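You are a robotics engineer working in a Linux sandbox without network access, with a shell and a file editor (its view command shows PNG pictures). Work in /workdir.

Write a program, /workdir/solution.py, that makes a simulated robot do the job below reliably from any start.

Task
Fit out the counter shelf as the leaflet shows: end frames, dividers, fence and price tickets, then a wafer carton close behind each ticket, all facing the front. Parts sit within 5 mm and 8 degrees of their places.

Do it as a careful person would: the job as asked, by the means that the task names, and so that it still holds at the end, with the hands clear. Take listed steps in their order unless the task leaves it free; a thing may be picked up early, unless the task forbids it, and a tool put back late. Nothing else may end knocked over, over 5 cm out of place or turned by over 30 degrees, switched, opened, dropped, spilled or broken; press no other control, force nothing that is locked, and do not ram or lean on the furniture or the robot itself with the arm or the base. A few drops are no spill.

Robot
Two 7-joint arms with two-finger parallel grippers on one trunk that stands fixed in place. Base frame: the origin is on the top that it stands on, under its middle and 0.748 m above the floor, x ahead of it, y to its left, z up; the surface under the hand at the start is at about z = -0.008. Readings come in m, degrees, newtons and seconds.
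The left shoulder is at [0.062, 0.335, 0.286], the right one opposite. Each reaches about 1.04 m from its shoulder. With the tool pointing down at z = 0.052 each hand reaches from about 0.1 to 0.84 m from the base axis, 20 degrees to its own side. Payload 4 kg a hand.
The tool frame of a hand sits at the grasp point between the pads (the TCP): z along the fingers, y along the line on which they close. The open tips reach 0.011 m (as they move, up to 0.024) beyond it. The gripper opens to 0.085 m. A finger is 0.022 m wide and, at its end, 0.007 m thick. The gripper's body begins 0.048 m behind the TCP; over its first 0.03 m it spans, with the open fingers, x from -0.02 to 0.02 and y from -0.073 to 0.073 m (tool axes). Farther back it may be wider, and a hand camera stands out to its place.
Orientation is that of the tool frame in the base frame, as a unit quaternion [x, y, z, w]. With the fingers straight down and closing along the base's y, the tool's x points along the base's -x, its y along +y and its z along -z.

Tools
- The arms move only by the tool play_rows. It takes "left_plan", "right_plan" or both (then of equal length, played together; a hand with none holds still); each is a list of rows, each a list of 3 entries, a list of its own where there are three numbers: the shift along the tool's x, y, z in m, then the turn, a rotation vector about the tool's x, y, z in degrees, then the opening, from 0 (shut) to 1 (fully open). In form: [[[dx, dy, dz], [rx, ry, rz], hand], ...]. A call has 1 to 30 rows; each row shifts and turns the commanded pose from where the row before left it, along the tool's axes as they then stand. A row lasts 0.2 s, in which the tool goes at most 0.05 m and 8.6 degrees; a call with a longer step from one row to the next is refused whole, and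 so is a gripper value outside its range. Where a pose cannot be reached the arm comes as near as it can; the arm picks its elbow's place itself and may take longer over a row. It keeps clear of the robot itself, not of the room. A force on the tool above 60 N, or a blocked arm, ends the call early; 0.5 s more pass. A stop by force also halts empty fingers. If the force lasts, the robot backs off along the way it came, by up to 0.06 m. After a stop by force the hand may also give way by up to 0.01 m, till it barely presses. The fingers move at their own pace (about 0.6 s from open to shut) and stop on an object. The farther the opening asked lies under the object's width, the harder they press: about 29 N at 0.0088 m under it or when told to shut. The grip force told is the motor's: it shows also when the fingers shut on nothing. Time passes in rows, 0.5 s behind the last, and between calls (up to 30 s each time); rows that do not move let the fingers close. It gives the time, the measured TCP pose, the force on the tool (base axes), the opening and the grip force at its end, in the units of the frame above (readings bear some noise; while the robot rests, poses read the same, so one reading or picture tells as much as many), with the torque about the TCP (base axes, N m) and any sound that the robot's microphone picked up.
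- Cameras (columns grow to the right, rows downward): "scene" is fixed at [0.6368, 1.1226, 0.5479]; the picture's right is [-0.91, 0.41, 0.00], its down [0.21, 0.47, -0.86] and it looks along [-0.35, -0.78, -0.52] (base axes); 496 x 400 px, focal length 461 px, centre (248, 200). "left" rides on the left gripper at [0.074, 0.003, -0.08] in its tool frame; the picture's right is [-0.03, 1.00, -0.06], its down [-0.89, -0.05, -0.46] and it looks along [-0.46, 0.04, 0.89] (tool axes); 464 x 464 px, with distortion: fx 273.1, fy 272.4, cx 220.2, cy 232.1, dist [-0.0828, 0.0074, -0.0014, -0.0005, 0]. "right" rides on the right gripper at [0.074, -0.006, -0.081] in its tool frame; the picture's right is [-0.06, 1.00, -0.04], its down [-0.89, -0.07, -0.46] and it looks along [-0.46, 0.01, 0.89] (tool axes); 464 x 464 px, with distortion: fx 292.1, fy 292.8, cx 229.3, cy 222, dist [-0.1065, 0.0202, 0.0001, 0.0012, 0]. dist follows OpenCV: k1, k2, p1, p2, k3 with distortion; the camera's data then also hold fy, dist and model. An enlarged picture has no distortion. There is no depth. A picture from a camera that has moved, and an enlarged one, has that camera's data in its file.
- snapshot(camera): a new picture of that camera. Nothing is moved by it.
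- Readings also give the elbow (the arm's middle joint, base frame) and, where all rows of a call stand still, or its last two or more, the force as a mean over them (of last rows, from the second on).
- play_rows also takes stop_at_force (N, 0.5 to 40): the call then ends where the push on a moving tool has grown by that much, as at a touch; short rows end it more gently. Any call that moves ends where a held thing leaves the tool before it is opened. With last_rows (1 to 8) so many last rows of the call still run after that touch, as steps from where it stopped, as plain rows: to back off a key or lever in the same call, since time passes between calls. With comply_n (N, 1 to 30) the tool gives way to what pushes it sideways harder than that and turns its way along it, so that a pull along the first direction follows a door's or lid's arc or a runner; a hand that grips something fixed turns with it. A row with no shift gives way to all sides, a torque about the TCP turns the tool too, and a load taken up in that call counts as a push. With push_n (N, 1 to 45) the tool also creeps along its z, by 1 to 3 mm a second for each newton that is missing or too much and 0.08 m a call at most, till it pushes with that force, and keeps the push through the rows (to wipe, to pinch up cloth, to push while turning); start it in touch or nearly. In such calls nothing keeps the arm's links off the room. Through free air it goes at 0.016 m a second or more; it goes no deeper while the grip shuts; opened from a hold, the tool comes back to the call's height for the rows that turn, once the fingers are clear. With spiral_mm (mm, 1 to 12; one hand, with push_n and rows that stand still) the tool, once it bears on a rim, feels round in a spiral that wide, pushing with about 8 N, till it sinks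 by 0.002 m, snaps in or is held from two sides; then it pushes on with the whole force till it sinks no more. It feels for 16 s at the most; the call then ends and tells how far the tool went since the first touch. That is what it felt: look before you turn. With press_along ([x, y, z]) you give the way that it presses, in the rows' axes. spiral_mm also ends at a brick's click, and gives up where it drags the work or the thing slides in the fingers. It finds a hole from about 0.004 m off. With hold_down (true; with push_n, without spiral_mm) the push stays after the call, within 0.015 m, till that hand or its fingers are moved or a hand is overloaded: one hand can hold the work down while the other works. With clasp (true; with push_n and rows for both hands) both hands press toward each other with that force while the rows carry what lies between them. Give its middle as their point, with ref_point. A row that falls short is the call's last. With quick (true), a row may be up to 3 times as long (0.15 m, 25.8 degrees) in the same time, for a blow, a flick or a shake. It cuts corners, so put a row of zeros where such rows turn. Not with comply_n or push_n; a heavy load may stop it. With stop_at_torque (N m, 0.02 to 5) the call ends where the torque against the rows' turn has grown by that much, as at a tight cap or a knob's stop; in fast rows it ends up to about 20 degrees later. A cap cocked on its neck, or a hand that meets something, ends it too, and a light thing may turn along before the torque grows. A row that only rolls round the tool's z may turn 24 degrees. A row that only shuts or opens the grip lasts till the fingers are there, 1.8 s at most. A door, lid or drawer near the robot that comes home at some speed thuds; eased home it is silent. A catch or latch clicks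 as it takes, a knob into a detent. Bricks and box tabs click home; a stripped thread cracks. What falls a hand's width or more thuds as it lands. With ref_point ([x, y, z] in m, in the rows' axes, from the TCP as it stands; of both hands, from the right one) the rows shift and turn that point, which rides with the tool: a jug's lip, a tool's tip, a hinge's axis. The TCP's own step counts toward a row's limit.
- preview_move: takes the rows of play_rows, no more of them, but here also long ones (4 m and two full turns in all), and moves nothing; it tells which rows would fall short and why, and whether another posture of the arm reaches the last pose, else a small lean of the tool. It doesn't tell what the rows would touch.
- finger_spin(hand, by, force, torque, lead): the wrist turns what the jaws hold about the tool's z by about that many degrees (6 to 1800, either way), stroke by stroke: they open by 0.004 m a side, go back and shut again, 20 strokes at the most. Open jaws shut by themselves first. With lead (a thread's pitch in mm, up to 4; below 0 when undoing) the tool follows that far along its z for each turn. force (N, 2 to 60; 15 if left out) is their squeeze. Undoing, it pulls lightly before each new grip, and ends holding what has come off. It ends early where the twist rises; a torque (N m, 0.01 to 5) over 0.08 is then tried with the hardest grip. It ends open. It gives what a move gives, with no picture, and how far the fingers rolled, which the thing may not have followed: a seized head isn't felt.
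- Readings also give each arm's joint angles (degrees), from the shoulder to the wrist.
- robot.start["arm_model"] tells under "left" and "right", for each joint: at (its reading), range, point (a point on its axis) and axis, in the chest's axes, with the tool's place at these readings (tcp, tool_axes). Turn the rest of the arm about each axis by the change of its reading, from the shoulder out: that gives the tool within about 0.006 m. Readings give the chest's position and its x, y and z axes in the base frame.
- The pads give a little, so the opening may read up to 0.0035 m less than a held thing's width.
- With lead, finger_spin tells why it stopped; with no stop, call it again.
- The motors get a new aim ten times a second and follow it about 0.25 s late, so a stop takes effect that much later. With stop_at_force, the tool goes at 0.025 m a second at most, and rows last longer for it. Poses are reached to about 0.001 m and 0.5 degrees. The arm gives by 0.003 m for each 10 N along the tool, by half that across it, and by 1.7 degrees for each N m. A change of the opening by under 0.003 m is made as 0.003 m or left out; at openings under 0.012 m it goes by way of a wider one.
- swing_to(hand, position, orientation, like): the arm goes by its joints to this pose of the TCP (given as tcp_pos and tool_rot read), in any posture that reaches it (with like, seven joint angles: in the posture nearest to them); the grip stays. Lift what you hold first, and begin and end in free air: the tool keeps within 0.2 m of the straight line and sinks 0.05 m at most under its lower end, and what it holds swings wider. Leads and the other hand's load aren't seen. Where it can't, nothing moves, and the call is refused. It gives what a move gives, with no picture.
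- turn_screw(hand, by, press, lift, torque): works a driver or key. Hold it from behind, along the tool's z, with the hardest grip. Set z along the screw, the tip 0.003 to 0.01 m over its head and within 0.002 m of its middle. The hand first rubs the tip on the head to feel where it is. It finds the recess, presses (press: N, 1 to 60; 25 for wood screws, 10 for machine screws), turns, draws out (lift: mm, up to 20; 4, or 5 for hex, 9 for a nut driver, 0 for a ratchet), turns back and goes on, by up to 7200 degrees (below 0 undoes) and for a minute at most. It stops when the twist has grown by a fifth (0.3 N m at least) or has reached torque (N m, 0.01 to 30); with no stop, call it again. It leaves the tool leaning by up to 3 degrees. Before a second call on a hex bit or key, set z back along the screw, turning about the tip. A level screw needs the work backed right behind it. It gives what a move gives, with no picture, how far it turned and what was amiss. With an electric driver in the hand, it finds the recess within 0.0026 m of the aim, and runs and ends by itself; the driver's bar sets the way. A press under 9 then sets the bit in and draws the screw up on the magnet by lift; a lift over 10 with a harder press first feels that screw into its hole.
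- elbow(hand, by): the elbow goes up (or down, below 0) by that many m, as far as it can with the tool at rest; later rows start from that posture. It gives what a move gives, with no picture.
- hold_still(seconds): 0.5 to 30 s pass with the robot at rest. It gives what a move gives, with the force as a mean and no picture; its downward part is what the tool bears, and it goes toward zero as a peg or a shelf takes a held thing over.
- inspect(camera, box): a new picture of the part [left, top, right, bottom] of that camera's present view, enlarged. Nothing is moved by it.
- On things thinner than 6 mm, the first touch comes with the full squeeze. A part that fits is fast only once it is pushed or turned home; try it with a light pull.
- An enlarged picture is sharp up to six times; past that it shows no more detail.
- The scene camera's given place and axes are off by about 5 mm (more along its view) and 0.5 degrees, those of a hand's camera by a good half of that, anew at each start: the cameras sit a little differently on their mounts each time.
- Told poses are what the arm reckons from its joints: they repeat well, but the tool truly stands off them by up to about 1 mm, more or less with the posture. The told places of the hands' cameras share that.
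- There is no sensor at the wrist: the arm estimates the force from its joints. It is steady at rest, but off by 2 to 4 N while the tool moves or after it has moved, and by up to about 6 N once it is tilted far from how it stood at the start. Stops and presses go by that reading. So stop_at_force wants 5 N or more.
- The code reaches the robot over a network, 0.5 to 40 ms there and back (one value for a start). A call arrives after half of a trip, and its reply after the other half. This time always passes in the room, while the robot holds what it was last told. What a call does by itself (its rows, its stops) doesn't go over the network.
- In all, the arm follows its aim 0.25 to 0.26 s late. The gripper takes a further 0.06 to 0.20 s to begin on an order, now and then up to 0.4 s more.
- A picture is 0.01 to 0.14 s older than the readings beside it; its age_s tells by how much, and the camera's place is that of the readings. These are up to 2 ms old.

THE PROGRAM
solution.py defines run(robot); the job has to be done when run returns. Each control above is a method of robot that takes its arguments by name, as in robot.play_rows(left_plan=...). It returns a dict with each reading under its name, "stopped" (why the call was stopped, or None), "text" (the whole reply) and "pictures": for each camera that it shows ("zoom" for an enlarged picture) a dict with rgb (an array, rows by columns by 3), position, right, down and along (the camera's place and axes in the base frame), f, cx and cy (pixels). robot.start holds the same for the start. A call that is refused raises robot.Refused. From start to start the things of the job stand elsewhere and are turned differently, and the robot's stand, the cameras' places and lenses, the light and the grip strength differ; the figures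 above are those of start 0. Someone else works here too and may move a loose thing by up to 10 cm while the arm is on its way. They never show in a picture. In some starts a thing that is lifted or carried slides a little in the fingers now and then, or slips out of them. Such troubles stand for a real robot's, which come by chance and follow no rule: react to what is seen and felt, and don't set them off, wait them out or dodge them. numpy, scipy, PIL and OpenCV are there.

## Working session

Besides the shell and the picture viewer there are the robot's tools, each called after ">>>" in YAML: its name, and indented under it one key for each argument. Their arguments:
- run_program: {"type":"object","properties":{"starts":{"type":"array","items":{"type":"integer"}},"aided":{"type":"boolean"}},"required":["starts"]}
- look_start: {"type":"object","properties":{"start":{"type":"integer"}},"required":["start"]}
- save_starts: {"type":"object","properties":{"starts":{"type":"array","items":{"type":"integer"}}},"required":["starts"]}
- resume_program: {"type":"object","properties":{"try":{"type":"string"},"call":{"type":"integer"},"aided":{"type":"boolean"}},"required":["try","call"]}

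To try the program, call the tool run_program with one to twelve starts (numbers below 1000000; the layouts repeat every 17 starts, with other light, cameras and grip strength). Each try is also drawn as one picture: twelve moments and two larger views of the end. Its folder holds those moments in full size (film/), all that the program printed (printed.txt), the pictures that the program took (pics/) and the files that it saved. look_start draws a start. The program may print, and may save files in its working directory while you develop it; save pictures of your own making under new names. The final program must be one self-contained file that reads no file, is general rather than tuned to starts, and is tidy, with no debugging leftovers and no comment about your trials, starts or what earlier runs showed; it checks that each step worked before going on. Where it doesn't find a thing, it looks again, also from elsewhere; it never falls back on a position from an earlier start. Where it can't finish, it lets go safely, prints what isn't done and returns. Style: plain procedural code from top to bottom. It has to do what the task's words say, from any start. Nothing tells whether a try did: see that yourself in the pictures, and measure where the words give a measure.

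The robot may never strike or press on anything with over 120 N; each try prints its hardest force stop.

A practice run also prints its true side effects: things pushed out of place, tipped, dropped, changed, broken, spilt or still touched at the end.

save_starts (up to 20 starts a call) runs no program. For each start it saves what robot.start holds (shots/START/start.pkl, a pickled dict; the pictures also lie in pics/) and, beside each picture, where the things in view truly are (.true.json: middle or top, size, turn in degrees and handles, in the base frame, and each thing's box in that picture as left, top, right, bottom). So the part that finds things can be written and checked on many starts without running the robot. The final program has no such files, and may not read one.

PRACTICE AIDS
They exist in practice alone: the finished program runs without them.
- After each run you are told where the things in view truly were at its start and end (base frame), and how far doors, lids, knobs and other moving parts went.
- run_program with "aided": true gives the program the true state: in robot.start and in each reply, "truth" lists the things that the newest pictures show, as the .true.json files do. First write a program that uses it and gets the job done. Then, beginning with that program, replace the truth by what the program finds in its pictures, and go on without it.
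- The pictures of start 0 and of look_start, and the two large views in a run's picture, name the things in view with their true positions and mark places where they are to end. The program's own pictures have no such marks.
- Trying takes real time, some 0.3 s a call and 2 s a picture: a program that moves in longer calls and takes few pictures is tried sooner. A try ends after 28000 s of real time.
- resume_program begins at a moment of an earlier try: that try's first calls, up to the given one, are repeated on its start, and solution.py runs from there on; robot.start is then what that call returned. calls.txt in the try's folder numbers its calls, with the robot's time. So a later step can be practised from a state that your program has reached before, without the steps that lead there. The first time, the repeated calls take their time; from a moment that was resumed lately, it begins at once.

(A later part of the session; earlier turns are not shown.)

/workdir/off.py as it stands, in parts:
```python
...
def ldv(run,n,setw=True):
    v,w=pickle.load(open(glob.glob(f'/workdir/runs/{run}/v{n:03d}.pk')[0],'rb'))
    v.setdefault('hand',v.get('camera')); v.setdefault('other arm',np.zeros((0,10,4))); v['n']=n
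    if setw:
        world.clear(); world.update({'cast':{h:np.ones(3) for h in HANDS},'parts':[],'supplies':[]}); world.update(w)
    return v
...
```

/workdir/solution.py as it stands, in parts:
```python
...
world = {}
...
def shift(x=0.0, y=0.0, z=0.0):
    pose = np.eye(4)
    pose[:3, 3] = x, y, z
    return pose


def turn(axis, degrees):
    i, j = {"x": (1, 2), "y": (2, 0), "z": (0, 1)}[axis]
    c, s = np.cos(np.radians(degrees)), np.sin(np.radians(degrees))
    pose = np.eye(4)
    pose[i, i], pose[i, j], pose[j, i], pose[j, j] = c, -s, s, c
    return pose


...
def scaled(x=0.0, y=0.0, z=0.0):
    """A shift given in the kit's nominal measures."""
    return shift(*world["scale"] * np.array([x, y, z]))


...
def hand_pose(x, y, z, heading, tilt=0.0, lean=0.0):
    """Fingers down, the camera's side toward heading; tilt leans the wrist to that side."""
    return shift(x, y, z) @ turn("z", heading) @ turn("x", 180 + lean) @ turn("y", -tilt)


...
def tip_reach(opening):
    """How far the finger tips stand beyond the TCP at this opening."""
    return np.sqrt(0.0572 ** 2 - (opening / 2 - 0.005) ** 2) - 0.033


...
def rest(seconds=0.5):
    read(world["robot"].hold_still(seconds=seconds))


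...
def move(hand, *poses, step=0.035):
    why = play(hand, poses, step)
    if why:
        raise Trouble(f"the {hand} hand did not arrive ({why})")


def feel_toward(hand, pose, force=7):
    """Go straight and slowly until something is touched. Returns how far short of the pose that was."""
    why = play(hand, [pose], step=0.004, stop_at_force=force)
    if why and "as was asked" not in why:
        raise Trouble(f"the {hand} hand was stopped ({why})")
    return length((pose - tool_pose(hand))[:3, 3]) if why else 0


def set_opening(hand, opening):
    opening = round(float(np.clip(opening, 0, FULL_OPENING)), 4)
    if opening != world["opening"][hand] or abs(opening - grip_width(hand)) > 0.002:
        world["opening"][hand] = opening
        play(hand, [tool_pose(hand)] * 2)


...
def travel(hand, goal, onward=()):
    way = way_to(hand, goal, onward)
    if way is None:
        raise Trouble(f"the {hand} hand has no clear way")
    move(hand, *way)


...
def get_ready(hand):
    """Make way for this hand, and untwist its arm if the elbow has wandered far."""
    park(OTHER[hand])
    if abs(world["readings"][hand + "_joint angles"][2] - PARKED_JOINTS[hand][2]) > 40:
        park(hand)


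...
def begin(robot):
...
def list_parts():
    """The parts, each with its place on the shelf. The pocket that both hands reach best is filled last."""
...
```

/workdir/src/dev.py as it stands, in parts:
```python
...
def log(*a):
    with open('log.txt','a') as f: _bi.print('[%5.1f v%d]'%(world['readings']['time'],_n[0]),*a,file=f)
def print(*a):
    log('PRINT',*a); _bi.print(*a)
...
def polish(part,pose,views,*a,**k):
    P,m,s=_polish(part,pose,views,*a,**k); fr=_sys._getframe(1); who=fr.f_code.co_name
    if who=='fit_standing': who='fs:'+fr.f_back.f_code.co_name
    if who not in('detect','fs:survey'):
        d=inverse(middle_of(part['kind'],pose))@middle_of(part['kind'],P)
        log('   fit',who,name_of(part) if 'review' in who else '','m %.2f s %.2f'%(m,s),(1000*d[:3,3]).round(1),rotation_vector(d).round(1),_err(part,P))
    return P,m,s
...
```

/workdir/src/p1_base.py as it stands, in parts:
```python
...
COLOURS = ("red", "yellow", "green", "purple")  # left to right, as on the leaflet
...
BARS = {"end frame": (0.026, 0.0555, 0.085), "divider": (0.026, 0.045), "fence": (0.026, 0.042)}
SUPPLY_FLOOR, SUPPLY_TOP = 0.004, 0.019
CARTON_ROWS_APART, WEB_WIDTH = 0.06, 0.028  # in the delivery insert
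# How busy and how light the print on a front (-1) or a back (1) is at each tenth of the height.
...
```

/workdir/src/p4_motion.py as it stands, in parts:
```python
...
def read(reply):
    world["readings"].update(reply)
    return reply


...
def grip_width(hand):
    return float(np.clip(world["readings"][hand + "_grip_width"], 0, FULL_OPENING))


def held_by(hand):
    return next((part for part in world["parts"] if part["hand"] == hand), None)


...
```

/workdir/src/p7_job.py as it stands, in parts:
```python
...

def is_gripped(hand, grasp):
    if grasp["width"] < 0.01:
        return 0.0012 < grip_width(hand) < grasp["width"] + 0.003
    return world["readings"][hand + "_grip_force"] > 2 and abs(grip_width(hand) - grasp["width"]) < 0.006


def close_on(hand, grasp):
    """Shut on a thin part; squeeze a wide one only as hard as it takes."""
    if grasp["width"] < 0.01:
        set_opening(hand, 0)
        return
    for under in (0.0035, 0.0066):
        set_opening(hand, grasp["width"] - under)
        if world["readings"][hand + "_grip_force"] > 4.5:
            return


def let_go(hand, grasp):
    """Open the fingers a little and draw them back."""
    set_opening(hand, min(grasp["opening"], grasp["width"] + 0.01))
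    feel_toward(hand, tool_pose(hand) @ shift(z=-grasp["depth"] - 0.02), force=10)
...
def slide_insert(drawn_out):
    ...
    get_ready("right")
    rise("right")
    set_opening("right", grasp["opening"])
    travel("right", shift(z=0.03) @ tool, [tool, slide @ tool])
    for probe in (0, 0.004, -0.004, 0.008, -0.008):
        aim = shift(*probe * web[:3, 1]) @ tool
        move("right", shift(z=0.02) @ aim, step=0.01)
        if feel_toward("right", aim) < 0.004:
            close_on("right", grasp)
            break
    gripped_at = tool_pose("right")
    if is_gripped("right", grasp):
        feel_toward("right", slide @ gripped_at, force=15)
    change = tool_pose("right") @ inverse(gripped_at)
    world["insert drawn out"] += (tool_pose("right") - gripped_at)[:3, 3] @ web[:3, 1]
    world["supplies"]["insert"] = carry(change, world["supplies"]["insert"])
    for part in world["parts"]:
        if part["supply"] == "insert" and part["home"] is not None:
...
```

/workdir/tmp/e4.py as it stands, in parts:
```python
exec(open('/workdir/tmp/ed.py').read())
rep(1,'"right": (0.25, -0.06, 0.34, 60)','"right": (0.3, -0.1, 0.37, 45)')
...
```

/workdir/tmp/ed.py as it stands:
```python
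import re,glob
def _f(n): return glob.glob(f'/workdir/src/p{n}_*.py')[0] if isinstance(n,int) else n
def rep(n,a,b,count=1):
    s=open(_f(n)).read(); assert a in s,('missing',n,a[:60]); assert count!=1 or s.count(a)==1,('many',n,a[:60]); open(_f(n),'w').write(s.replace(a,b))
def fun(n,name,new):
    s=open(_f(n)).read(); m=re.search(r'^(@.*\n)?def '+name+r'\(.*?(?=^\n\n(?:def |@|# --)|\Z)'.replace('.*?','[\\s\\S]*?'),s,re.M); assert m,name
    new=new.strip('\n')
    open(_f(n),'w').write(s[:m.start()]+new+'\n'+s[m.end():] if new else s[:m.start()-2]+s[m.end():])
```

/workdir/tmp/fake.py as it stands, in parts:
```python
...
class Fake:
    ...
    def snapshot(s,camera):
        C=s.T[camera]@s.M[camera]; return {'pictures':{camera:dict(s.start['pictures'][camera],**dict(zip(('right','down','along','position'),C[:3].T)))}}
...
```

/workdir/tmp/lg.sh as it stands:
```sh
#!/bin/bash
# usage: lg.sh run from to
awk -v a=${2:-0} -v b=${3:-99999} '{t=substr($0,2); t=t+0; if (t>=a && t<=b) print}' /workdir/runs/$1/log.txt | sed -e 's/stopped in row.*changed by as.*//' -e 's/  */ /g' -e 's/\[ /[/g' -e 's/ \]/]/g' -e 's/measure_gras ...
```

```bash
cd /workdir/src; cat > x9.py <<'E'

def run(robot):
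    begin(robot); T=robot.start['truth']; T=T['things'] if isinstance(T,dict) else T
    sh=[t for t in T if t['name']=='counter shelf'][0]; s=sh['size'][0]/0.336; z=sh['foot_top_z'][0]
    world.update(scale=s,counter=z); world['shelf']=shift(*sh['centre'][:2],z)@turn('z',sh['yaw'])@shift(y=-0.032*s)
    world['parts']=list_parts(); C=[t for t in T if 'carton' in t['name']]; C.sort(key=lambda t:t['centre'][0]+0.3*t['centre'][1])
    P=world['parts'][10:10+len(C)]
    for p,t in zip(P,C): p.update(pose=shift(*t['centre'][:2],z+0.004)@turn('z',t['yaw']%180),lost=False)
    w=0.03*s; log('sizes',s,[t['size'] for t in C])
    def rd(h,w): r=world['readings']; return '%.1f/%.1f'%(1000*(w-r[h+'_grip_width']),r[h+'_grip_force'])
    def tr(name):
        t=robot.snapshot(camera='scene')['truth']; t=t['things'] if isinstance(t,dict) else t
        return [x for x in t if x['name']==name]
    h='right'; set_opening(h,0); log('shut',rd(h,0)); get_ready(h); set_opening(h,0.03)
    try:
        tool=world['shelf']@scaled(0.078,0,0.05)@hand_pose(0,0,-0.014+tip_reach(0.0136),90); d=0.0136*s
        travel(h,shift(z=0.06)@tool,[tool]); feel_toward(h,tool); o=[]
        for u in np.repeat(np.arange(0.0006,0.0062,0.0005),2):
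            set_opening(h,d+0.004); t0=world['readings']['time']; set_opening(h,d-u); a=rd(h,d); t1=world['readings']['time']; rest(1.0); o.append('%.1f(%.1f):%s>%s'%(u*1000,t1-t0,a,rd(h,d)))
        log('rigid',*o); set_opening(h,0.03); move(h,shift(z=0.1)@tool)
    except Trouble as e: log(e)
    for k,p in enumerate(P):
        h='right' if k<2 else 'left'
        try:
            get_ready(h); set_opening(h,0.048); tool=p['pose']@hand_pose(0,0,0.125*s-0.028+tip_reach(w),0)
            travel(h,shift(z=0.06)@tool,[tool]); feel_toward(h,tool); o=[]
            if k%2==0:
                for n in range(6):
                    set_opening(h,0.048); set_opening(h,w-0.0009); o.append(rd(h,w))
                o.append('|')
                for n in range(6):
                    set_opening(h,0.048); set_opening(h,w+0.004); set_opening(h,w-0.0009); o.append(rd(h,w))
                a=tr(C[k]['name']); rest(1); F0=world['readings'][h+'_contact_force']
                feel_toward(h,shift(z=0.03)@tool); move(h,shift(z=0.14)@tool); o.append('up '+rd(h,w))
                move(h,shift(0.05,0.05,0.15)@tool@turn('z',30),shift(z=0.14)@tool); rest(1); o.append(rd(h,w)); b=tr(C[k]['name'])
                log('gentle',*o,F0,world['readings'][h+'_contact_force'],a and b and (np.subtract(b[0]['centre'],a[0]['centre']).round(4),b[0]['tilt']))
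                move(h,shift(z=0.03)@tool); feel_toward(h,tool)
            else:
                for n in range(12):
                    set_opening(h,0.048); set_opening(h,w+0.004); set_opening(h,w-0.0004); set_opening(h,w-0.0036); rest(0.8); o.append(rd(h,w))
                    if world['readings'][h+'_grip_force']<1: break
                log('twostep',*o)
            set_opening(h,0.048); move(h,shift(z=0.06)@tool)
        except Trouble as e: log(e)
E
cat p[0-9]_*.py dev.py x9.py > ../solution.py
```

```text
(no output)
```

>>> run_program:
  starts: [2,9,16]
  aided: true

```text
start 2: the program ran to its end; ended at 340 s after 250 calls; force stops 0; side effects: none; picture: runs/022_start2/film.png
truly, at the start (base frame, m): counter shelf middle [0.389, 0.354, 0.069], turned -136.0 degrees; wire fence middle [0.575, 0.656, 0.028], turned -29.0 degrees; tall end frame middle [0.63, 0.518, 0.048], turned -119.0 degrees; tall end frame middle [0.581, 0.545, 0.048], turned -119.0 degrees; low wire divider middle [0.528, 0.574, 0.03], turned -119.0 degrees; low wire divider middle [0.479, 0.602, 0.03], turned -119.0 degrees; low wire divider middle [0.429, 0.629, 0.03], turned -119.0 degrees; red price ticket middle [0.077, 0.147, 0.024], turned -132.0 degrees; raspberry wafer carton middle [0.122, 0.105, 0.059], turned -132.0 degrees; yellow price ticket middle [0.134, 0.209, 0.024], turned 48.0 degrees; honey wafer carton middle [0.167, 0.064, 0.059], turned 48.0 degrees; green price ticket middle [0.102, 0.238, 0.024], turned 48.0 degrees; pandan wafer carton middle [0.225, 0.127, 0.059], turned -132.0 degrees; purple price ticket middle [0.045, 0.175, 0.024], turned -132.0 degrees; taro wafer carton middle [0.179, 0.168, 0.059], turned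 48.0 degrees; counter shelf leaflet middle [0.581, 0.077, 0.129], turned -118.0 degrees
truly, at the end (base frame, m): counter shelf middle [0.389, 0.354, 0.069], turned -135.0 degrees; wire fence middle [0.575, 0.656, 0.028], turned -29.0 degrees; tall end frame middle [0.63, 0.518, 0.048], turned -119.0 degrees; tall end frame middle [0.581, 0.545, 0.048], turned -119.0 degrees; low wire divider middle [0.528, 0.574, 0.03], turned -119.0 degrees; low wire divider middle [0.479, 0.602, 0.03], turned -119.0 degrees; low wire divider middle [0.429, 0.629, 0.03], turned -119.0 degrees; red price ticket middle [0.077, 0.147, 0.024], turned -132.0 degrees; raspberry wafer carton middle [0.122, 0.105, 0.059], turned -132.0 degrees; yellow price ticket middle [0.134, 0.209, 0.024], turned 48.0 degrees; honey wafer carton middle [0.167, 0.064, 0.059], turned 48.0 degrees; green price ticket middle [0.102, 0.238, 0.024], turned 48.0 degrees; pandan wafer carton middle [0.224, 0.127, 0.059], turned -132.0 degrees; purple price ticket middle [0.045, 0.175, 0.024], turned -132.0 degrees; taro wafer carton middle [0.18, 0.168, 0.059], turned 48.0 degrees; delivery insert middle [0.14, 0.146, 0.006], turned -132.0 degrees

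start 9: the program ran to its end; ended at 300 s after 214 calls; force stops 0; side effects: wj wafers red broken; wj wafers yellow broken; picture: runs/022_start9/film.png
truly, at the start (base frame, m): counter shelf middle [0.368, 0.366, 0.07], turned -142.0 degrees; wire fence middle [0.635, 0.636, 0.028], turned -43.0 degrees; tall end frame middle [0.658, 0.483, 0.049], turned -133.0 degrees; tall end frame middle [0.614, 0.524, 0.049], turned -133.0 degrees; low wire divider middle [0.569, 0.566, 0.029], turned -133.0 degrees; low wire divider middle [0.525, 0.605, 0.029], turned -133.0 degrees; low wire divider middle [0.482, 0.645, 0.029], turned -133.0 degrees; red price ticket middle [0.118, 0.268, 0.023], turned 46.0 degrees; raspberry wafer carton middle [0.179, 0.085, 0.06], turned 46.0 degrees; yellow price ticket middle [0.088, 0.174, 0.023], turned -134.0 degrees; honey wafer carton middle [0.241, 0.148, 0.06], turned 46.0 degrees; green price ticket middle [0.15, 0.237, 0.023], turned 46.0 degrees; pandan wafer carton middle [0.133, 0.129, 0.06], turned 46.0 degrees; purple price ticket middle [0.056, 0.205, 0.023], turned 46.0 degrees; taro wafer carton middle [0.195, 0.192, 0.06], turned 46.0 degrees; counter shelf leaflet middle [0.576, 0.083, 0.127], turned -142.0 degrees
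truly, at the end (base frame, m): counter shelf middle [0.368, 0.366, 0.07], turned -142.0 degrees; wire fence middle [0.635, 0.636, 0.028], turned -43.0 degrees; tall end frame middle [0.658, 0.483, 0.049], turned -133.0 degrees; tall end frame middle [0.614, 0.524, 0.049], turned -133.0 degrees; low wire divider middle [0.569, 0.566, 0.029], turned -133.0 degrees; low wire divider middle [0.525, 0.605, 0.029], turned -133.0 degrees; low wire divider middle [0.482, 0.645, 0.029], turned -133.0 degrees; red price ticket middle [0.118, 0.268, 0.023], turned 46.0 degrees; raspberry wafer carton middle [0.179, 0.085, 0.06], turned 46.0 degrees; yellow price ticket middle [0.088, 0.174, 0.023], turned -134.0 degrees; honey wafer carton middle [0.241, 0.147, 0.06], turned 46.0 degrees; green price ticket middle [0.15, 0.237, 0.023], turned 46.0 degrees; pandan wafer carton middle [0.143, 0.14, 0.066], turned 46.0 degrees; purple price ticket middle [0.056, 0.205, 0.023], turned 46.0 degrees; taro wafer carton middle [0.195, 0.194, 0.076], turned 46.0 degrees; delivery insert middle [0.154, 0.171, 0.005], turned -134.0 degrees

start 16: the program ran to its end; ended at 288 s after 207 calls; force stops 0; side effects: wj wafers green broken; wj wafers purple broken; picture: runs/022_start16/film.png
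truly, at the start (base frame, m): counter shelf middle [0.296, 0.336, 0.077], turned -136.0 degrees; wire fence middle [0.596, 0.578, 0.033], turned -39.0 degrees; tall end frame middle [0.63, 0.421, 0.055], turned -129.0 degrees; tall end frame middle [0.582, 0.46, 0.055], turned -129.0 degrees; low wire divider middle [0.532, 0.501, 0.034], turned -129.0 degrees; low wire divider middle [0.484, 0.539, 0.034], turned -129.0 degrees; low wire divider middle [0.437, 0.578, 0.034], turned -129.0 degrees; red price ticket middle [0.061, 0.211, 0.028], turned 48.0 degrees; raspberry wafer carton middle [0.084, 0.068, 0.066], turned 49.0 degrees; yellow price ticket middle [0.096, 0.181, 0.028], turned -132.0 degrees; honey wafer carton middle [0.145, 0.137, 0.066], turned 47.0 degrees; pandan wafer carton middle [0.134, 0.024, 0.066], turned -132.0 degrees; purple price ticket middle [0.035, 0.112, 0.028], turned -132.0 degrees; taro wafer carton middle [0.195, 0.093, 0.066], turned 48.0 degrees; counter shelf leaflet middle [0.583, 0.092, 0.131], turned -132.0 degrees; drilled block middle [0.549, 0.52, 0.008], turned -129.0 degrees
truly, at the end (base frame, m): counter shelf middle [0.296, 0.336, 0.077], turned -136.0 degrees; wire fence middle [0.596, 0.578, 0.033], turned -39.0 degrees; tall end frame middle [0.63, 0.421, 0.055], turned -129.0 degrees; tall end frame middle [0.582, 0.46, 0.055], turned -129.0 degrees; low wire divider middle [0.532, 0.501, 0.034], turned -129.0 degrees; low wire divider middle [0.484, 0.539, 0.034], turned -129.0 degrees; low wire divider middle [0.437, 0.578, 0.034], turned -129.0 degrees; red price ticket middle [0.061, 0.211, 0.028], turned 48.0 degrees; raspberry wafer carton middle [0.085, 0.069, 0.066], turned 49.0 degrees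; yellow price ticket middle [0.096, 0.181, 0.028], turned -132.0 degrees; honey wafer carton middle [0.146, 0.138, 0.066], turned 48.0 degrees; green price ticket middle [0.001, 0.143, 0.028], turned 48.0 degrees; pandan wafer carton middle [0.134, 0.024, 0.066], turned -132.0 degrees; purple price ticket middle [0.035, 0.112, 0.028], turned -132.0 degrees; taro wafer carton middle [0.195, 0.093, 0.066], turned 48.0 degrees; delivery insert middle [0.103, 0.113, 0.009], turned -132.0 degrees
```

```bash
cd /workdir; for r in runs/022_start*; do echo $r; grep -v "stop" $r/log.txt | cut -c1-700; done
```

```text
runs/022_start16
[  0.0 v2] sizes 1.0208333333333333 [[0.061, 0.031, 0.127], [0.061, 0.031, 0.127], [0.061, 0.031, 0.127], [0.061, 0.031, 0.127]]
[  1.6 v2] shut 0.0/24.9
[113.2 v2] rigid 0.6(1.1):-0.1/2.9>-0.1/3.0 0.6(1.2):-0.1/2.5>-0.1/3.1 1.1(1.2):-0.1/3.1>-0.1/3.1 1.1(1.1):-0.1/3.4>-0.1/2.8 1.6(1.3):-0.1/21.3>-0.1/21.3 1.6(1.4):-0.1/20.4>-0.1/21.2 2.1(1.3):-0.1/21.1>-0.1/20.9 2.1(1.3):-0.1/21.5>-0.1/21.1 2.6(1.4):-0.1/21.2>-0.1/21.1 2.6(1.1):-0.1/21.5>-0.1/20.4 3.1(1.3):-0.1/20.6>-0.1/20.7 3.1(1.3):-0.1/20.9>-0.1/21.2 3.6(1.3):-0.1/20.7>-0.1/21.4 3.6(1.3):-0.1/21.3>-0.1/21.5 4.1(1.1):-0.1/21.1>-0.1/20.5 4.1(1.2):-0.1/21.2>-0.1/21.3 4.6(1.8):-0.1/21.2>-0.1/20.8 4.6(1.3):-0.1/27.9>-0.1/27.4 5.1(1.3):-0.1/28.7>-0.1/28.2 5.1(1.3):-0.1/28.3>-0.1/28.7 5.6(1.1):-0.1/21.3>-0.1/21.2 5.6(1.1):-0.1/20.9>-0.1/21.3 6.1(1.2):-0.1/21.3>-0.1/20.5 6.1(1.3):-0.1/20.5>-0.1/
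[173.3 v2] gentle 0.2/1.6 0.2/0.9 0.2/2.3 0.2/0.7 0.2/2.6 0.2/1.1 | 0.2/2.2 0.2/0.9 0.2/2.8 0.2/0.9 0.2/2.3 0.2/1.3 up 0.2/1.1 0.2/0.9 [2.3, 0.3, 1.1] [-1.8, 1.5, -0.5] (array([0.   , 0.001, 0.139]), 1)
[194.9 v2] twostep 2.1/4.1 3.7/0.0
[254.9 v2] gentle 0.6/2.4 0.2/1.0 0.2/2.5 0.2/0.8 0.2/2.2 0.2/0.6 | 0.2/2.5 0.2/1.3 0.2/2.7 0.2/1.3 0.2/2.3 0.2/0.8 up 0.2/0.8 0.2/1.0 [0.7, -2.1, 0.4] [0.7, -1.5, -1.1] (array([-0.001, -0.001,  0.14 ]), 1)
[285.5 v2] twostep 2.1/3.8 3.7/0.1
runs/022_start2
[  0.0 v2] sizes 0.9464285714285714 [[0.057, 0.028, 0.118], [0.057, 0.028, 0.118], [0.057, 0.028, 0.118], [0.057, 0.028, 0.118]]
[  1.6 v2] shut 0.0/29.6
[117.0 v2] rigid 0.6(1.1):-0.0/3.6>-0.0/3.5 0.6(1.1):-0.0/3.2>-0.0/3.6 1.1(1.7):-0.0/19.3>-0.0/18.9 1.1(1.7):-0.0/19.1>-0.0/18.9 1.6(1.3):-0.0/20.2>-0.0/20.2 1.6(1.3):-0.0/19.8>-0.0/19.9 2.1(1.3):-0.0/20.3>-0.0/21.1 2.1(1.4):-0.0/20.0>-0.0/19.9 2.6(1.3):-0.0/20.3>-0.0/20.4 2.6(2.1):-0.0/21.1>-0.0/20.5 3.1(1.1):-0.0/20.6>-0.0/19.6 3.1(1.1):-0.0/20.0>-0.0/19.1 3.6(1.1):-0.0/19.5>-0.0/19.6 3.6(1.2):-0.0/20.2>-0.0/20.2 4.1(1.2):-0.0/21.2>-0.0/20.8 4.1(1.4):-0.0/21.2>-0.0/21.3 4.6(1.1):-0.0/19.9>-0.0/20.0 4.6(1.3):-0.0/20.2>-0.0/20.2 5.1(1.1):-0.0/27.0>-0.0/27.1 5.1(1.1):-0.0/27.6>-0.0/27.7 5.6(1.2):-0.0/27.2>-0.0/26.9 5.6(1.2):-0.0/27.4>-0.0/27.3 6.1(1.8):-0.0/37.6>-0.0/38.3 6.1(1.2):-0.0/37.5>-
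[171.6 v2] gentle 0.3/1.7 -0.1/0.9 0.3/2.2 -0.1/1.2 0.3/3.0 0.3/1.0 | 0.3/2.5 0.3/1.4 0.3/3.1 0.3/1.3 0.3/3.0 0.3/1.2 up 0.3/0.9 0.3/1.2 [-1.2, -1.5, 0.2] [-0.3, -0.3, 1.4] (array([-0.001,  0.001,  0.14 ]), 1)
[252.0 v2] twostep 2.5/4.2 2.5/4.4 2.5/3.6 2.5/3.7 2.5/3.7 2.5/3.8 2.5/3.5 2.5/4.0 2.5/3.3 2.5/3.4 2.5/3.2 2.5/4.1
[313.7 v2] gentle 0.3/2.2 -0.1/0.9 0.3/2.7 -0.1/0.8 0.3/2.4 0.3/0.9 | 0.3/2.5 0.3/1.3 0.3/2.4 0.3/1.0 -0.1/0.4 0.3/2.6 up 0.3/1.7 0.3/2.1 [-0.7, 1.3, -0.3] [1.1, 2.5, -0.5] (array([0.  , 0.  , 0.14]), 0)
[338.0 v2] twostep 2.9/0.9
runs/022_start9
[  0.0 v2] sizes 0.9791666666666666 [[0.059, 0.029, 0.123], [0.059, 0.029, 0.123], [0.059, 0.029, 0.123], [0.059, 0.029, 0.123]]
[  1.4 v2] shut 0.0/30.5
[121.6 v2] rigid 0.6(1.1):0.1/1.1>0.1/1.3 0.6(1.1):0.1/3.1>0.1/3.7 1.1(1.2):0.1/17.3>0.1/17.4 1.1(1.1):0.1/17.0>0.1/17.1 1.6(1.4):0.1/18.4>0.1/18.7 1.6(1.3):0.1/18.5>0.1/18.4 2.1(1.3):0.1/19.0>0.1/18.6 2.1(1.2):0.1/18.2>0.1/18.3 2.6(1.5):0.1/18.5>0.1/18.4 2.6(1.4):0.1/19.0>0.1/19.0 3.1(1.1):0.1/18.5>0.1/18.1 3.1(1.1):0.1/18.7>0.1/19.0 3.6(1.6):0.1/22.4>0.1/22.5 3.6(2.0):0.1/22.9>0.1/22.4 4.1(1.6):0.1/22.5>0.1/21.8 4.1(1.6):0.1/22.5>0.1/22.3 4.6(1.2):0.1/25.9>0.1/25.2 4.6(1.7):0.1/25.7>0.1/25.5 5.1(1.3):0.1/34.4>0.1/33.6 5.1(1.1):0.1/34.6>0.1/34.4 5.6(1.5):0.1/37.9>0.1/37.7 5.6(1.5):0.1/37.7>0.1/37.6 6.1(1.7):0.1/37.7>0.1/37.9 6.1(1.5):0.1/37.8>0.1/37.8
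[177.3 v2] gentle 0.1/0.8 0.1/2.5 0.1/1.1 0.1/2.6 0.1/0.7 0.1/2.9 | 0.1/1.2 0.1/2.4 0.1/1.1 0.1/2.2 0.1/0.4 0.1/2.9 up 0.1/3.1 0.1/2.8 [1.0, -0.3, -1.3] [3.0, -0.1, -0.9] (array([-0.001,  0.   ,  0.14 ]), 0)
[213.7 v2] twostep 2.2/7.0 2.2/8.7 2.2/4.9 3.4/0.0
[272.7 v2] gentle 0.1/2.0 0.1/0.8 0.1/2.6 0.1/0.7 0.1/2.6 0.1/1.0 | 0.1/2.3 0.1/1.4 0.1/2.7 0.1/0.9 0.1/2.9 0.1/1.0 up 0.1/0.9 0.1/0.6 [-0.5, 0.1, -1.3] [0.8, 0.0, -2.2] (array([0.   , 0.001, 0.138]), 2)
[298.0 v2] twostep 3.8/0.0
```

```bash
cd /workdir; cp -r src /tmp/src_bak4; cat > tmp/e1.py <<'E'
exec(open('/workdir/tmp/ed.py').read())
fun(7,'is_gripped','''
def is_gripped(hand, grasp):
    if grasp["width"] < 0.01:
        return 0.0012 < grip_width(hand) < grasp["width"] + 0.003
    return grip_force(hand) > 0.55 and abs(grip_width(hand) - grasp["width"]) < 0.007
''')
fun(7,'close_on','''
def close_on(hand, grasp):
    """Shut on a thin part. A wide one is crushed from a millimetre under its width on, so creep up on that."""
    if grasp["width"] < 0.01:
        set_opening(hand, 0)
        return
    opening = grasp["width"] - 0.0006
    while opening > grasp["width"] - 0.006:
        set_opening(hand, opening + 0.005)
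        set_opening(hand, opening)
        if grip_force(hand) > 1.6:
            return
        opening -= 0.0002 if grip_force(hand) > 0.3 else 0.0004
''')
rep(4,'''def held_by(hand):''','''def grip_force(hand):
    return world["readings"][hand + "_grip_force"]


def held_by(hand):''')
rep(7,'''            close_on("right", grasp)
''','''            set_opening("right", grasp["width"] - 0.003)
''')
rep(1,'CARTON_ROWS_APART, WEB_WIDTH = 0.06, 0.028','CARTON_ROWS_APART, WEB_WIDTH = 0.065, 0.028')
E
python3 tmp/e1.py; cat off.py | head -60; cat tmp/v2.py; for r in 017_start4 017_start9; do grep -E "drift" runs/$r/log.txt | sed 's/  */ /g; s/array//' | tr '\n' ';'; echo; done; tmp/lg.sh 017_start9 945 1000
```

```text
import os; os.environ["OPENBLAS_NUM_THREADS"]="1"
import glob,pickle,sys,time
for f in sorted(glob.glob('/workdir/src/p[0-9]_*.py')): exec(compile(open(f).read(),f,'exec'))
np.set_printoptions(precision=4,suppress=True,linewidth=170)
def ldv(run,n,setw=True):
    v,w=pickle.load(open(glob.glob(f'/workdir/runs/{run}/v{n:03d}.pk')[0],'rb'))
    v.setdefault('hand',v.get('camera')); v.setdefault('other arm',np.zeros((0,10,4))); v['n']=n
    if setw:
        world.clear(); world.update({'cast':{h:np.ones(3) for h in HANDS},'parts':[],'supplies':[]}); world.update(w)
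    return v
def draw(v,polys,k=2,im=None,col=(0,255,255),hid=False):
    if im is None:
        im=v['rgb'][:,:,::-1].copy()
        if hid: im[picture_map(v,'hidden')>0,0]=150
        im=cv2.resize(im,None,fx=k,fy=k,interpolation=cv2.INTER_CUBIC); cv2.putText(im,str(v.get('n')),(4,14),0,0.5,(0,255,255),1)
    for P in polys:
        uv=(project(v,np.atleast_2d(P))+0.5)*k-0.5
        if len(uv)==1: cv2.circle(im,tuple(np.round(uv[0]*16).astype(int)),8,col,-1,cv2.LINE_AA,4)
        else: cv2.polylines(im,[np.round(np.clip(uv,-1e4,1e4)*16).astype(np.int32)],False,col,1,cv2.LINE_AA,4)
    return im
def lines(kind,pose):
    if kind in BARS: return [carry(pose,beads(a,b,0.02)) for a,b,_ in wires_of(kind)]
    B=corners(size_of(kind)); s=size_of(kind)
    return [carry(pose,beads(B[i],B[j],0.02)) for i,j in itertools.combinations(range(8),2) if i^j in(1,2,4)]+[carry(pose,np.array([(-.15,-.5,.8),(0,-.5,1),(.15,-.5,.8)])*s)]
def mont(ims,cols,f='/workdir/tmp/a.png'):
    h=max(i.shape[0] for i in ims);w=max(i.shape[1] for i in ims); W=np.zeros((h*((len(ims)+cols-1)//cols),w*cols,3),np.uint8)
    for k,i in enumerate(ims):
        if i.ndim==2: i=np.dstack([np.clip(i*255,0,255).astype(np.uint8)]*3)
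        W[h*(k//cols):h*(k//cols)+i.shape[0],w*(k%cols):w*(k%cols)+i.shape[1]]=i
    cv2.imwrite(f,W)
import os
DBG=int(os.environ.get('DBG',0))
exec(open('/workdir/off.py').read())
run,name,cols=sys.argv[1],sys.argv[2],int(sys.argv[3]); ims=[]
for n in sys.argv[4:]:
    m=n.endswith('m'); v=ldv(run,int(n.rstrip('m')))
    ps=[p for p in world['parts'] if name in name_of(p) and p['pose'] is not None]
    if m: ims.append(picture_map(v,ps[0]['colour'])*1.2); continue
    ims.append(draw(v,sum([lines(p['kind'],pose_of(p)) for p in ps],[]),k=1))
mont(ims,cols)
[176.0 v29] drift [6, 6] (([0.3, 0.3]), -0.05);[216.2 v36] drift [2, 4] (([ 0.1, -0.3]), 0.19);[259.9 v43] drift [6, 5] (([0.5, 0.3]), 0.02);[299.2 v50] drift [2, 6] (([-0., -0.]), 0.06);[342.9 v57] drift [1, 2] None;[391.9 v64] drift [6, 1] (([ 0.8, -0.1]), -0.06);[442.5 v71] drift [3, 2] (([0.5, 0.2]), 0.09);[526.9 v78] drift [1, 2] None;[572.2 v85] drift [3, 2] (([ 0.4, -0.1]), 0.07);[615.9 v92] drift [3, 0] None;[652.6 v99] drift [3, 0] None;[693.8 v106] drift [2, 0] None;[764.2 v113] drift [2, 1] None;[813.6 v120] drift [2, 0] None;[867.6 v127] drift [1, 0] None;[923.5 v134] drift [0, 1] None;[979.9 v141] drift [3, 0] None;[1023.0 v148] drift [2, 3, 2, 3] (([1. , 0.2]), -0.13);
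[169.2 v29] drift [2, 5] (([0.2, 0.1]), 0.11);[210.2 v36] drift [3, 6] (([ 0.1, -0.1]), 0.19);[250.3 v43] drift [2, 7] (([0.2, 0.1]), 0.15);[290.0 v50] drift [1, 5] (([-0.2, 0. ]), 0.06);[386.8 v66] drift [3, 2] (([-0. , -0.1]), 0.11);[436.4 v73] drift [5, 4] (([ 0.4, -0.1]), 0.09);[480.0 v80] drift [4, 1] (([ 0. , -0.3]), 0.01);[555.4 v87] drift [1, 1] None;[597.4 v94] drift [2, 0] None;[640.2 v101] drift [3, 0] None;[671.6 v108] drift [3, 0] None;[709.1 v115] drift [4, 0] (([0.5, 0.1]), 0.12);[774.5 v122] drift [3, 1] (([0.4, 0.3]), 0.19);[836.5 v131] drift [1, 0] None;[886.3 v138] drift [2, 0] None;[938.4 v145] drift [0, 1] None;[1234.8 v173] drift [1, 0] None;[1271.0 v180] drift [2, 3, 3, 4] (([0.3, 0.2]), 0.16);[1311.0 v186] drift [1, 3, 3, 4] (([ 0.3, -0. ]), 0.04);[1468.9 v206] drift [2, 4, 3, 3] (([0.3, 0.1]), 0.1);
[945.2 v145] stop left seat short [0.1 0.8 -2.3] F [-0.5, 0.7, -0.3] 
[945.2 v146] fit mg m 0.64 s 0.29 [-1.4 -0. -2.4] [0. 1.4 -0.] TRUE [2.9 0.3 1.3] yaw 0 tilt 0/1
[949.3 v148] fit fs:set_down m 0.59 s 0.77 [1. 1.1 0.8] [0.3 0.3 0.1] TRUE [1.2 -0.5 -0.6] yaw 0 tilt 0/0
[949.3 v148] examine green carton 
[967.4 v150] fit examine m 0.79 s 0.84 [3. 3. 0.] [3.3 -0.9 -0.] TRUE [-0.8 -2.4 0.3] yaw 0 tilt 0/3
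[967.4 v150] take green carton 
[977.6 v151] fit take m 1.00 s 1.00 [1.7 0.2 -2.7] [-0.3 -0.3 0.1] TRUE [-2.5 -2.6 3.] yaw 0 tilt 0/3
[987.8 v151] PRINT The green carton: the fingers did not get hold of it.
[987.8 v151] examine green carton 
```

```bash
cd /workdir; python3 tmp/v2.py 017_start9 "green carton" 3 146 148 149 146m 148m 149m
```

```text
(no output)
```

View /workdir/tmp/a.png

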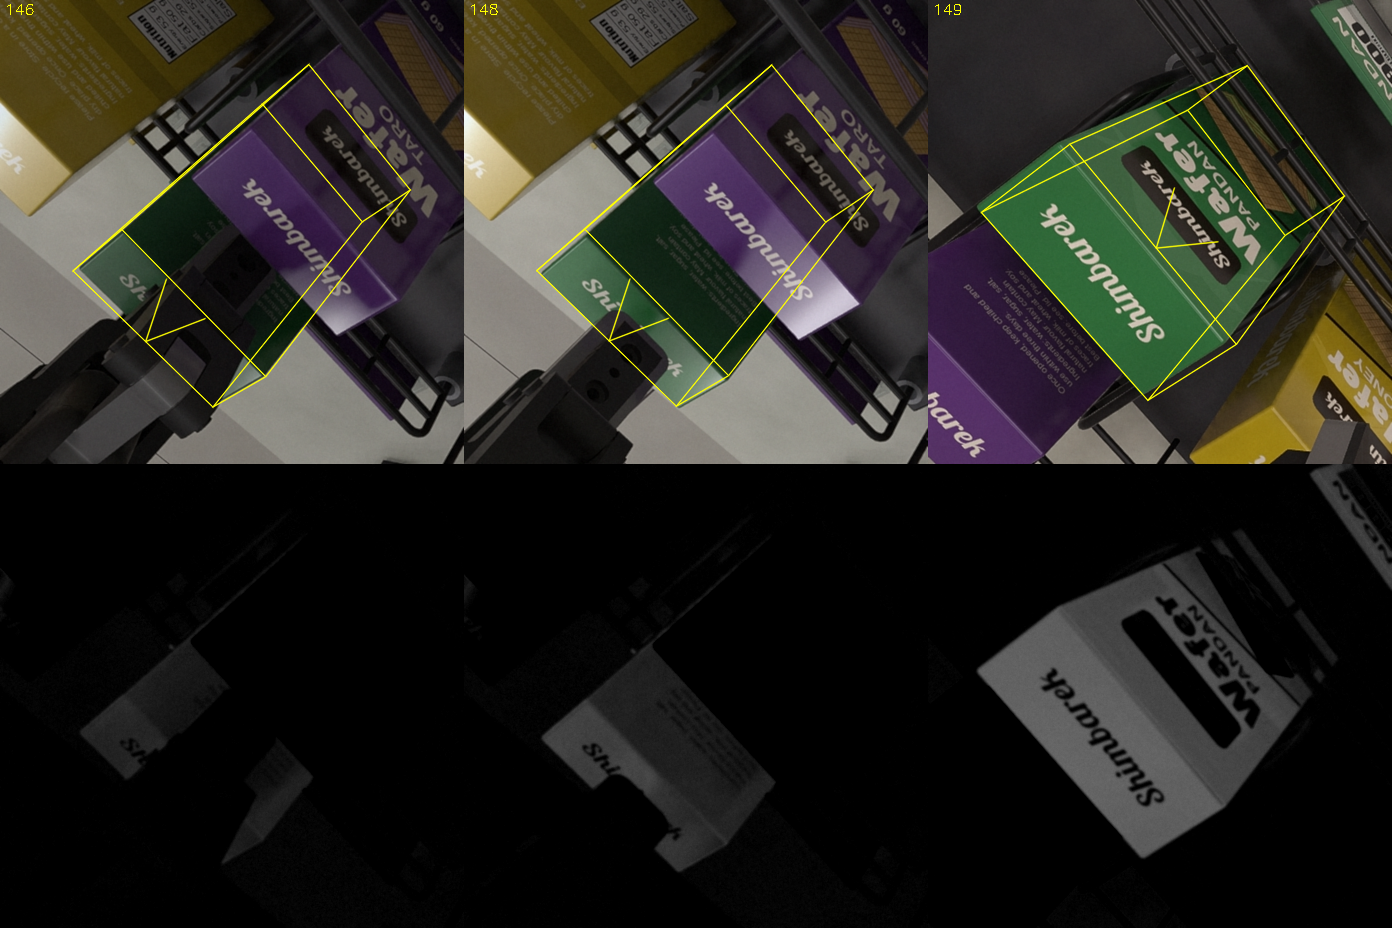

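```bash
cd /workdir; cat > tmp/c1.py <<'E'
exec(open('/workdir/off.py').read())
_pm=picture_map; MODE=[0]
def picture_map(view,name):
    if MODE[0]==0 or name not in COLOURS: return _pm(view,name)
    key=(name,MODE[0])
    if key not in view['maps']:
        r,g,b=np.moveaxis(view["rgb"]/world["cast"][view["hand"]],-1,0); top=np.maximum(np.maximum(r,g),b)
        ex={"red": r - g - np.abs(g - b) / 2, "yellow": np.minimum(r, g) - b,"green": 1.3*(g - np.maximum(r, b)), "purple": 1.3 * (np.minimum(b, 1.5 * r) - g)}[name]
        view['maps'][key]=np.maximum((ex-2)/np.minimum((40,25)[MODE[0]-1]+top,150),0).astype(np.float32)
    return view['maps'][key]
res={}
for run,rng in(('017_start9',range(70,150,2)),('017_start4',range(62,148,3)),('017_start16',range(18,25))):
  for n in rng:
    v=ldv(run,n)
    for p in world['parts']:
        if p['kind'] in BARS or p['lost'] or p['hand']: continue
        row=[]
        for MODE[0] in(0,1,2):
            P,m,s=polish(p,p['pose'],[v],(0.0015,0.0015,0.0005,1,.5,1),rounds=2)
            if s<0.3: break
            row+=[m,polish(p,p['pose']@shift(0.009,0.009),[v],(0.0015,0.0015,0.0005,1,.5,1),rounds=1)[1]]
        else: res.setdefault((p['kind'],p['colour']),[]).append(row)
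for k,r in sorted(res.items()):
    r=np.array(r); print(k,len(r),'true mean',r[:,::2].mean(0).round(2),'p10',np.percentile(r[:,::2],10,axis=0).round(2),'false mean',r[:,1::2].mean(0).round(2),'max',r[:,1::2].max(0).round(2))
E
time python3 tmp/c1.py
```

```text
('carton', 'green') 14 true mean [0.8  0.79 0.81] p10 [0.67 0.69 0.73] false mean [0.37 0.33 0.3 ] max [0.72 0.94 0.59]
('carton', 'purple') 24 true mean [0.91 0.91 0.91] p10 [0.8  0.7  0.72] false mean [0.41 0.41 0.43] max [0.88 0.92 0.94]
('carton', 'red') 18 true mean [0.96 0.94 0.91] p10 [0.88 0.86 0.75] false mean [0.43 0.47 0.48] max [1.   0.94 0.9 ]
('carton', 'yellow') 11 true mean [0.89 0.89 0.89] p10 [0.94 0.95 0.89] false mean [0.56 0.64 0.59] max [0.95 0.99 0.94]
('ticket', 'green') 17 true mean [0.68 0.72 0.75] p10 [0.25 0.28 0.36] false mean [0.31 0.35 0.42] max [0.83 0.92 0.94]
('ticket', 'purple') 13 true mean [0.77 0.81 0.84] p10 [0.19 0.51 0.52] false mean [0.29 0.35 0.3 ] max [0.78 0.79 0.78]
('ticket', 'red') 22 true mean [0.9  0.86 0.86] p10 [0.68 0.66 0.66] false mean [0.36 0.36 0.38] max [0.88 0.77 0.82]
('ticket', 'yellow') 25 true mean [0.74 0.72 0.73] p10 [0.3  0.29 0.36] false mean [0.27 0.27 0.3 ] max [0.89 0.9  0.9 ]
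real	0m19.819s
user	0m19.038s
sys	0m0.557s
```

```bash
cd /workdir; tmp/lg.sh 017_start16 185 500 | cut -c1-140; awk '{t=substr($0,2)+0; if (t>255 && t<345) print}' runs/017_start16/moves.txt | grep -E "w 0.00|w 0.01" | sed -e 's/ q \[[^]]*\] model ([^)]*)//' -e 's/  */ /g' | cut -c1-260
```

```text
[186.6 v32] fit fs:set_down m 0.95 s 0.87 [0.4 -0. 2.] [-0.4 0. -0.2] TRUE [0.4 0.7 -1.] yaw 0 tilt 0/0
[186.6 v32] take end frame 
[198.4 v33] fit take m 1.00 s 0.98 [-0. -0.2 0.3] [-0.5 -0.1 -0.1] TRUE [-0.1 0.3 0.4] yaw 0 tilt 3/3
[205.6 v33] took left [51. 10. 3.] depth 0.028 w 0.0039/0.0041 29.5
[205.6 v33] set_down end frame left [159. 51. 31.]
[208.4 v33] stop left travel short [-393.3 -210.9 -119.] F [0.1, 0.7, -0.1] stopped in row 7 (left hand): the held thing left the tool; the 
[208.4 v33] PRINT The end frame: the left hand did not arrive (stopped in row 7 (left hand): the held thing left the tool; the commanded pos
[208.4 v33] PRINT The end frame slipped out of the fingers.
[208.4 v33] search_for end frame 
[234.1 v39] fit fs:search_for m 0.13 s 0.96 [-0.2 -1.8 -0.1] [2.2 0. -0.2] TRUE [-31.5 -50.6 -35.9] yaw 6 tilt 90/1
[234.1 v39] examine end frame 
[259.3 v41] fit examine m 1.00 s 1.00 [-0.1 -0.6 -0.2] [-1.8 0.1 -0.3] TRUE [-0.2 1.6 0.8] yaw 0 tilt 90/89
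[259.3 v41] take end frame 
[268.0 v42] fit take m 1.00 s 0.82 [0.6 -1.3 0.7] [0.5 -0.1 0.] TRUE [-0.8 2.8 0.1] yaw 0 tilt 90/89
[271.2 v42] stop left take short [-0.3 -0.4 -5.6] F [1.0, -2.7, 1.3] 
[275.0 v42] took left [57. -0. 2.] depth 0.0 w 0.0039/0.0035 29.4
[275.0 v42] hand_over end frame left [-192. 31. 173.]
[286.1 v43] stop right look_at short [-54.1 -18.9 -31.2] F [-0.3, 2.7, 1.4] stopped in row 1 (left hand): the held thing left the tool; the 
[286.1 v43] PRINT The end frame: the right hand did not arrive (stopped in row 1 (left hand): the held thing left the tool; the commanded po
[286.1 v43] PRINT The end frame slipped out of the fingers.
[286.1 v43] search_for end frame 
[325.4 v49] fit fs:search_for m 0.23 s 0.93 [0.1 4.7 -0.3] [-0. 0. -3.8] TRUE [-5.3 77.4 1.4] yaw -176 tilt 4/0
[368.1 v55] examine end frame 
[382.6 v57] fit examine m 0.98 s 0.97 [-0.3 -1.1 -0.2] [-0.1 0. -1.2] TRUE [-0.3 -0.1 -1.5] yaw 179 tilt 92/92
[382.6 v57] take end frame 
[393.6 v58] fit take m 1.00 s 0.68 [0.1 0.9 -0.5] [-0.4 -0.1 -0.] TRUE [-0.3 -0.9 -0.9] yaw 179 tilt 92/92
[400.1 v58] stop right take short [-0.5 0.2 -1.1] F [-1.4, -0.4, -1.8] stopped in row 7 (right hand): the held thing left the tool; the comm
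[400.1 v58] PRINT The end frame: the right hand was stopped (stopped in row 7 (right hand): the held thing left the tool; the commanded pose
[400.1 v58] PRINT The end frame slipped out of the fingers.
[400.1 v58] search_for end frame 
[438.2 v64] fit fs:search_for m 0.13 s 0.85 [-0.5 -2.3 -0.2] [2.2 0. -0.5] TRUE [-0.4 84.6 -2.] yaw -179 tilt 4/2
[438.2 v64] examine end frame 
[453.4 v66] fit examine m 0.98 s 0.98 [-0.1 -0.1 -0.1] [-1. 0. 0.3] TRUE [0.2 0.6 -0.7] yaw 0 tilt 92/92
[453.4 v66] take end frame 
[463.3 v67] fit take m 0.98 s 0.70 [0.3 -0.8 -0.7] [-0.7 0.6 -0.2] TRUE [-0.2 1.4 0.] yaw 0 tilt 92/91
[469.4 v67] took right [42. -46. 2.] depth 0.0 w 0.0039/0.0035 29.0
[469.4 v67] hand_over end frame right [-18. 68. 174.]
[496.1 v70] fit mg m 0.98 s 0.68 [1.3 2.3 -0.6] [3.6 0. -0.6] TRUE [0.3 0.2 0.] yaw 0 tilt 50/50
[496.1 v70] take end frame right
[262.0 v41] l [[0.727, 0.463, 0.222, -90.0, -0.081, -0.081], [0.727, 0.463, 0.222, -90.0, -0.081, -0.081]] miss [-0. 0.1 0.3] w 0.0109 0.0 F [-0.1, 0.1, 2.2] None []
[266.9 v41] l [[0.726, 0.463, 0.222, -90.0, -0.081, -0.081], [0.607, 0.48, 0.082, 57.198, -0.025, 1.472], [0.607, 0.48, 0.082, 57.198, -0.025, 1.472]] miss [ 0.8 0.4 -0.1] w 0.0109 0.1 F [1.1, -0.5, -1.0] None []
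[271.2 v42] l [[0.605, 0.481, 0.036, 57.198, -0.025, 1.472]] miss [ 0.5 -0.1 -5.6] w 0.0109 0.0 F [1.0, -2.7, 1.3] stopped in row 12 (left hand): the force on the tool changed by as much as was asked; the []
[271.9 v42] l [[0.606, 0.481, 0.042, 57.487, -0.068, 1.792]] miss [-0. -0. 0.2] w 0.0109 0.0 F [1.1, -2.8, 1.1] None []
[273.1 v42] l [[0.606, 0.481, 0.041, 57.487, -0.068, 1.792], [0.606, 0.481, 0.041, 57.487, -0.068, 1.792]] miss [-0.1 -0. 0. ] w 0.0039 30.0 F [0.9, -2.7, 0.4] None []
[275.0 v42] l [[0.606, 0.481, 0.069, 57.486, -0.023, 1.947]] miss [-0.4 -0.1 0.1] w 0.0039 29.4 F [0.9, 0.2, -3.3] None []
[280.2 v42] l [[0.605, 0.481, 0.129, 57.487, -0.068, 1.792], [0.427, 0.449, 0.228, 165.0, -0.0, 45.0], [0.427, 0.449, 0.228, 165.0, -0.0, 45.0]] miss [ 0.4 -0.1 -0.1] w 0.0039 29.8 F [0.0, -0.7, 0.0] None []
```

```bash
cd /workdir; for r in runs/01[1357]_start*; do [ -f $r/log.txt ] || continue; echo -n "${r:5}: "; python3 - $r <<'E'
import sys,re
L=open(sys.argv[1]+'/log.txt').read().split('\n'); o=[]; want=False
for l in L:
    if ' set_down ' in l and 'fit' not in l and 'stop' not in l: want=True
    if 'left the tool' in l and 'stop' in l and 'PRINT' not in l: o.append('DROP')
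    if want and 'fit measure_grasp' in l:
        a=re.findall(r'\[([-\d. ]+)\]',l[l.index('fit'):]); v=[float(x) for x in (a[0]+' '+a[1]).split()]; o.append('%.0f,%.1f,%.0f'%(v[0],v[2],v[4])); want=False
print(' '.join(o))
E
done
```

```text
011_start0: 
013_start0: 
015_start0: -1,0.2,-0 -2,-1.1,-0 -1,-1.0,0 1,-3.5,0 2,0.4,-0 -0,1.2,-0 -1,2.5,0 -1,-2.2,-0 1,2.1,-1 -0,-2.6,-0
015_start2: -1,-0.4,0 -0,0.0,0 -2,-0.9,0 2,-1.8,0 -1,-1.3,0 -1,1.7,-0 -1,0.7,1 -1,-0.6,-0 1,0.0,0 -1,-6.2,5 1,-0.2,0 0,-0.7,0 3,5.7,0 0,-0.4,-0 1,-6.2,0 0,2.5,0 -0,0.5,0
015_start3: -0,0.3,-0 0,-0.3,0 -0,0.1,0 -0,0.2,0 0,-0.1,0 1,1.9,-0 0,1.5,0 0,-0.2,0 -4,0.1,7 -1,0.4,0 -0,-0.2,0
015_start5: -2,1.6,0 3,1.4,-0 DROP DROP DROP DROP DROP DROP DROP DROP DROP -3,1.2,0 -2,0.4,0 4,-4.1,-2 7,-4.2,-4 8,-2.5,-4 6,-3.9,-4 7,-3.0,-4 8,-2.7,-5 13,-3.0,-5 0,-4.9,2 3,0.8,-0 -1,0.5,-0 -0,-4.0,0 -1,1.2,-0 1,0.3,0 -1,2.0,-0 -0,0.3,1 -1,2.5,1 -1,0.3,0 -2,0.2,0 -3,-4.5,4 -1,-0.4,0 -1,0.7,0 1,2.8,-0 0,-4.0,0 1,-4.6,0 -0,-3.1,1 6,-6.8,8 1,-1.4,-0 -0,-0.6,0 -1,-3.9,0 1,-4.2,1 0,-0.9,-1
017_start0: 
017_start16: 0,1.2,0 DROP DROP DROP 1,-0.6,0 -0,1.1,0 0,0.5,-0 1,1.0,-0 -0,0.5,-0 0,0.1,0 DROP DROP DROP 0,-2.7,0 -0,1.0,-0 -0,-2.7,-0 -0,0.2,0 0,0.8,-0
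017_start4: 0,-0.1,0 1,-0.3,0 0,0.1,0 -1,0.0,0 1,0.0,0 -1,0.7,-0 0,3.4,0 -6,-3.1,0 -6,1.1,-0 -6,0.8,-0 -1,-7.5,1 -5,0.5,0 -0,-0.9,0 -0,1.7,0 -0,2.5,0 -0,1.4,0 2,3.5,-0
017_start9: 0,-21.3,0 -0,1.1,0 -0,1.5,-0 0,-1.0,-0 DROP -1,0.4,0 0,1.1,0 1,-2.7,-1 -2,-0.3,-0 -2,-4.2,-3 -2,0.6,-0 -0,0.1,-0 0,-8.9,-0 0,0.6,0 -1,-4.0,0 0,-1.6,-0 -1,2.6,0 -1,0.9,-0
```

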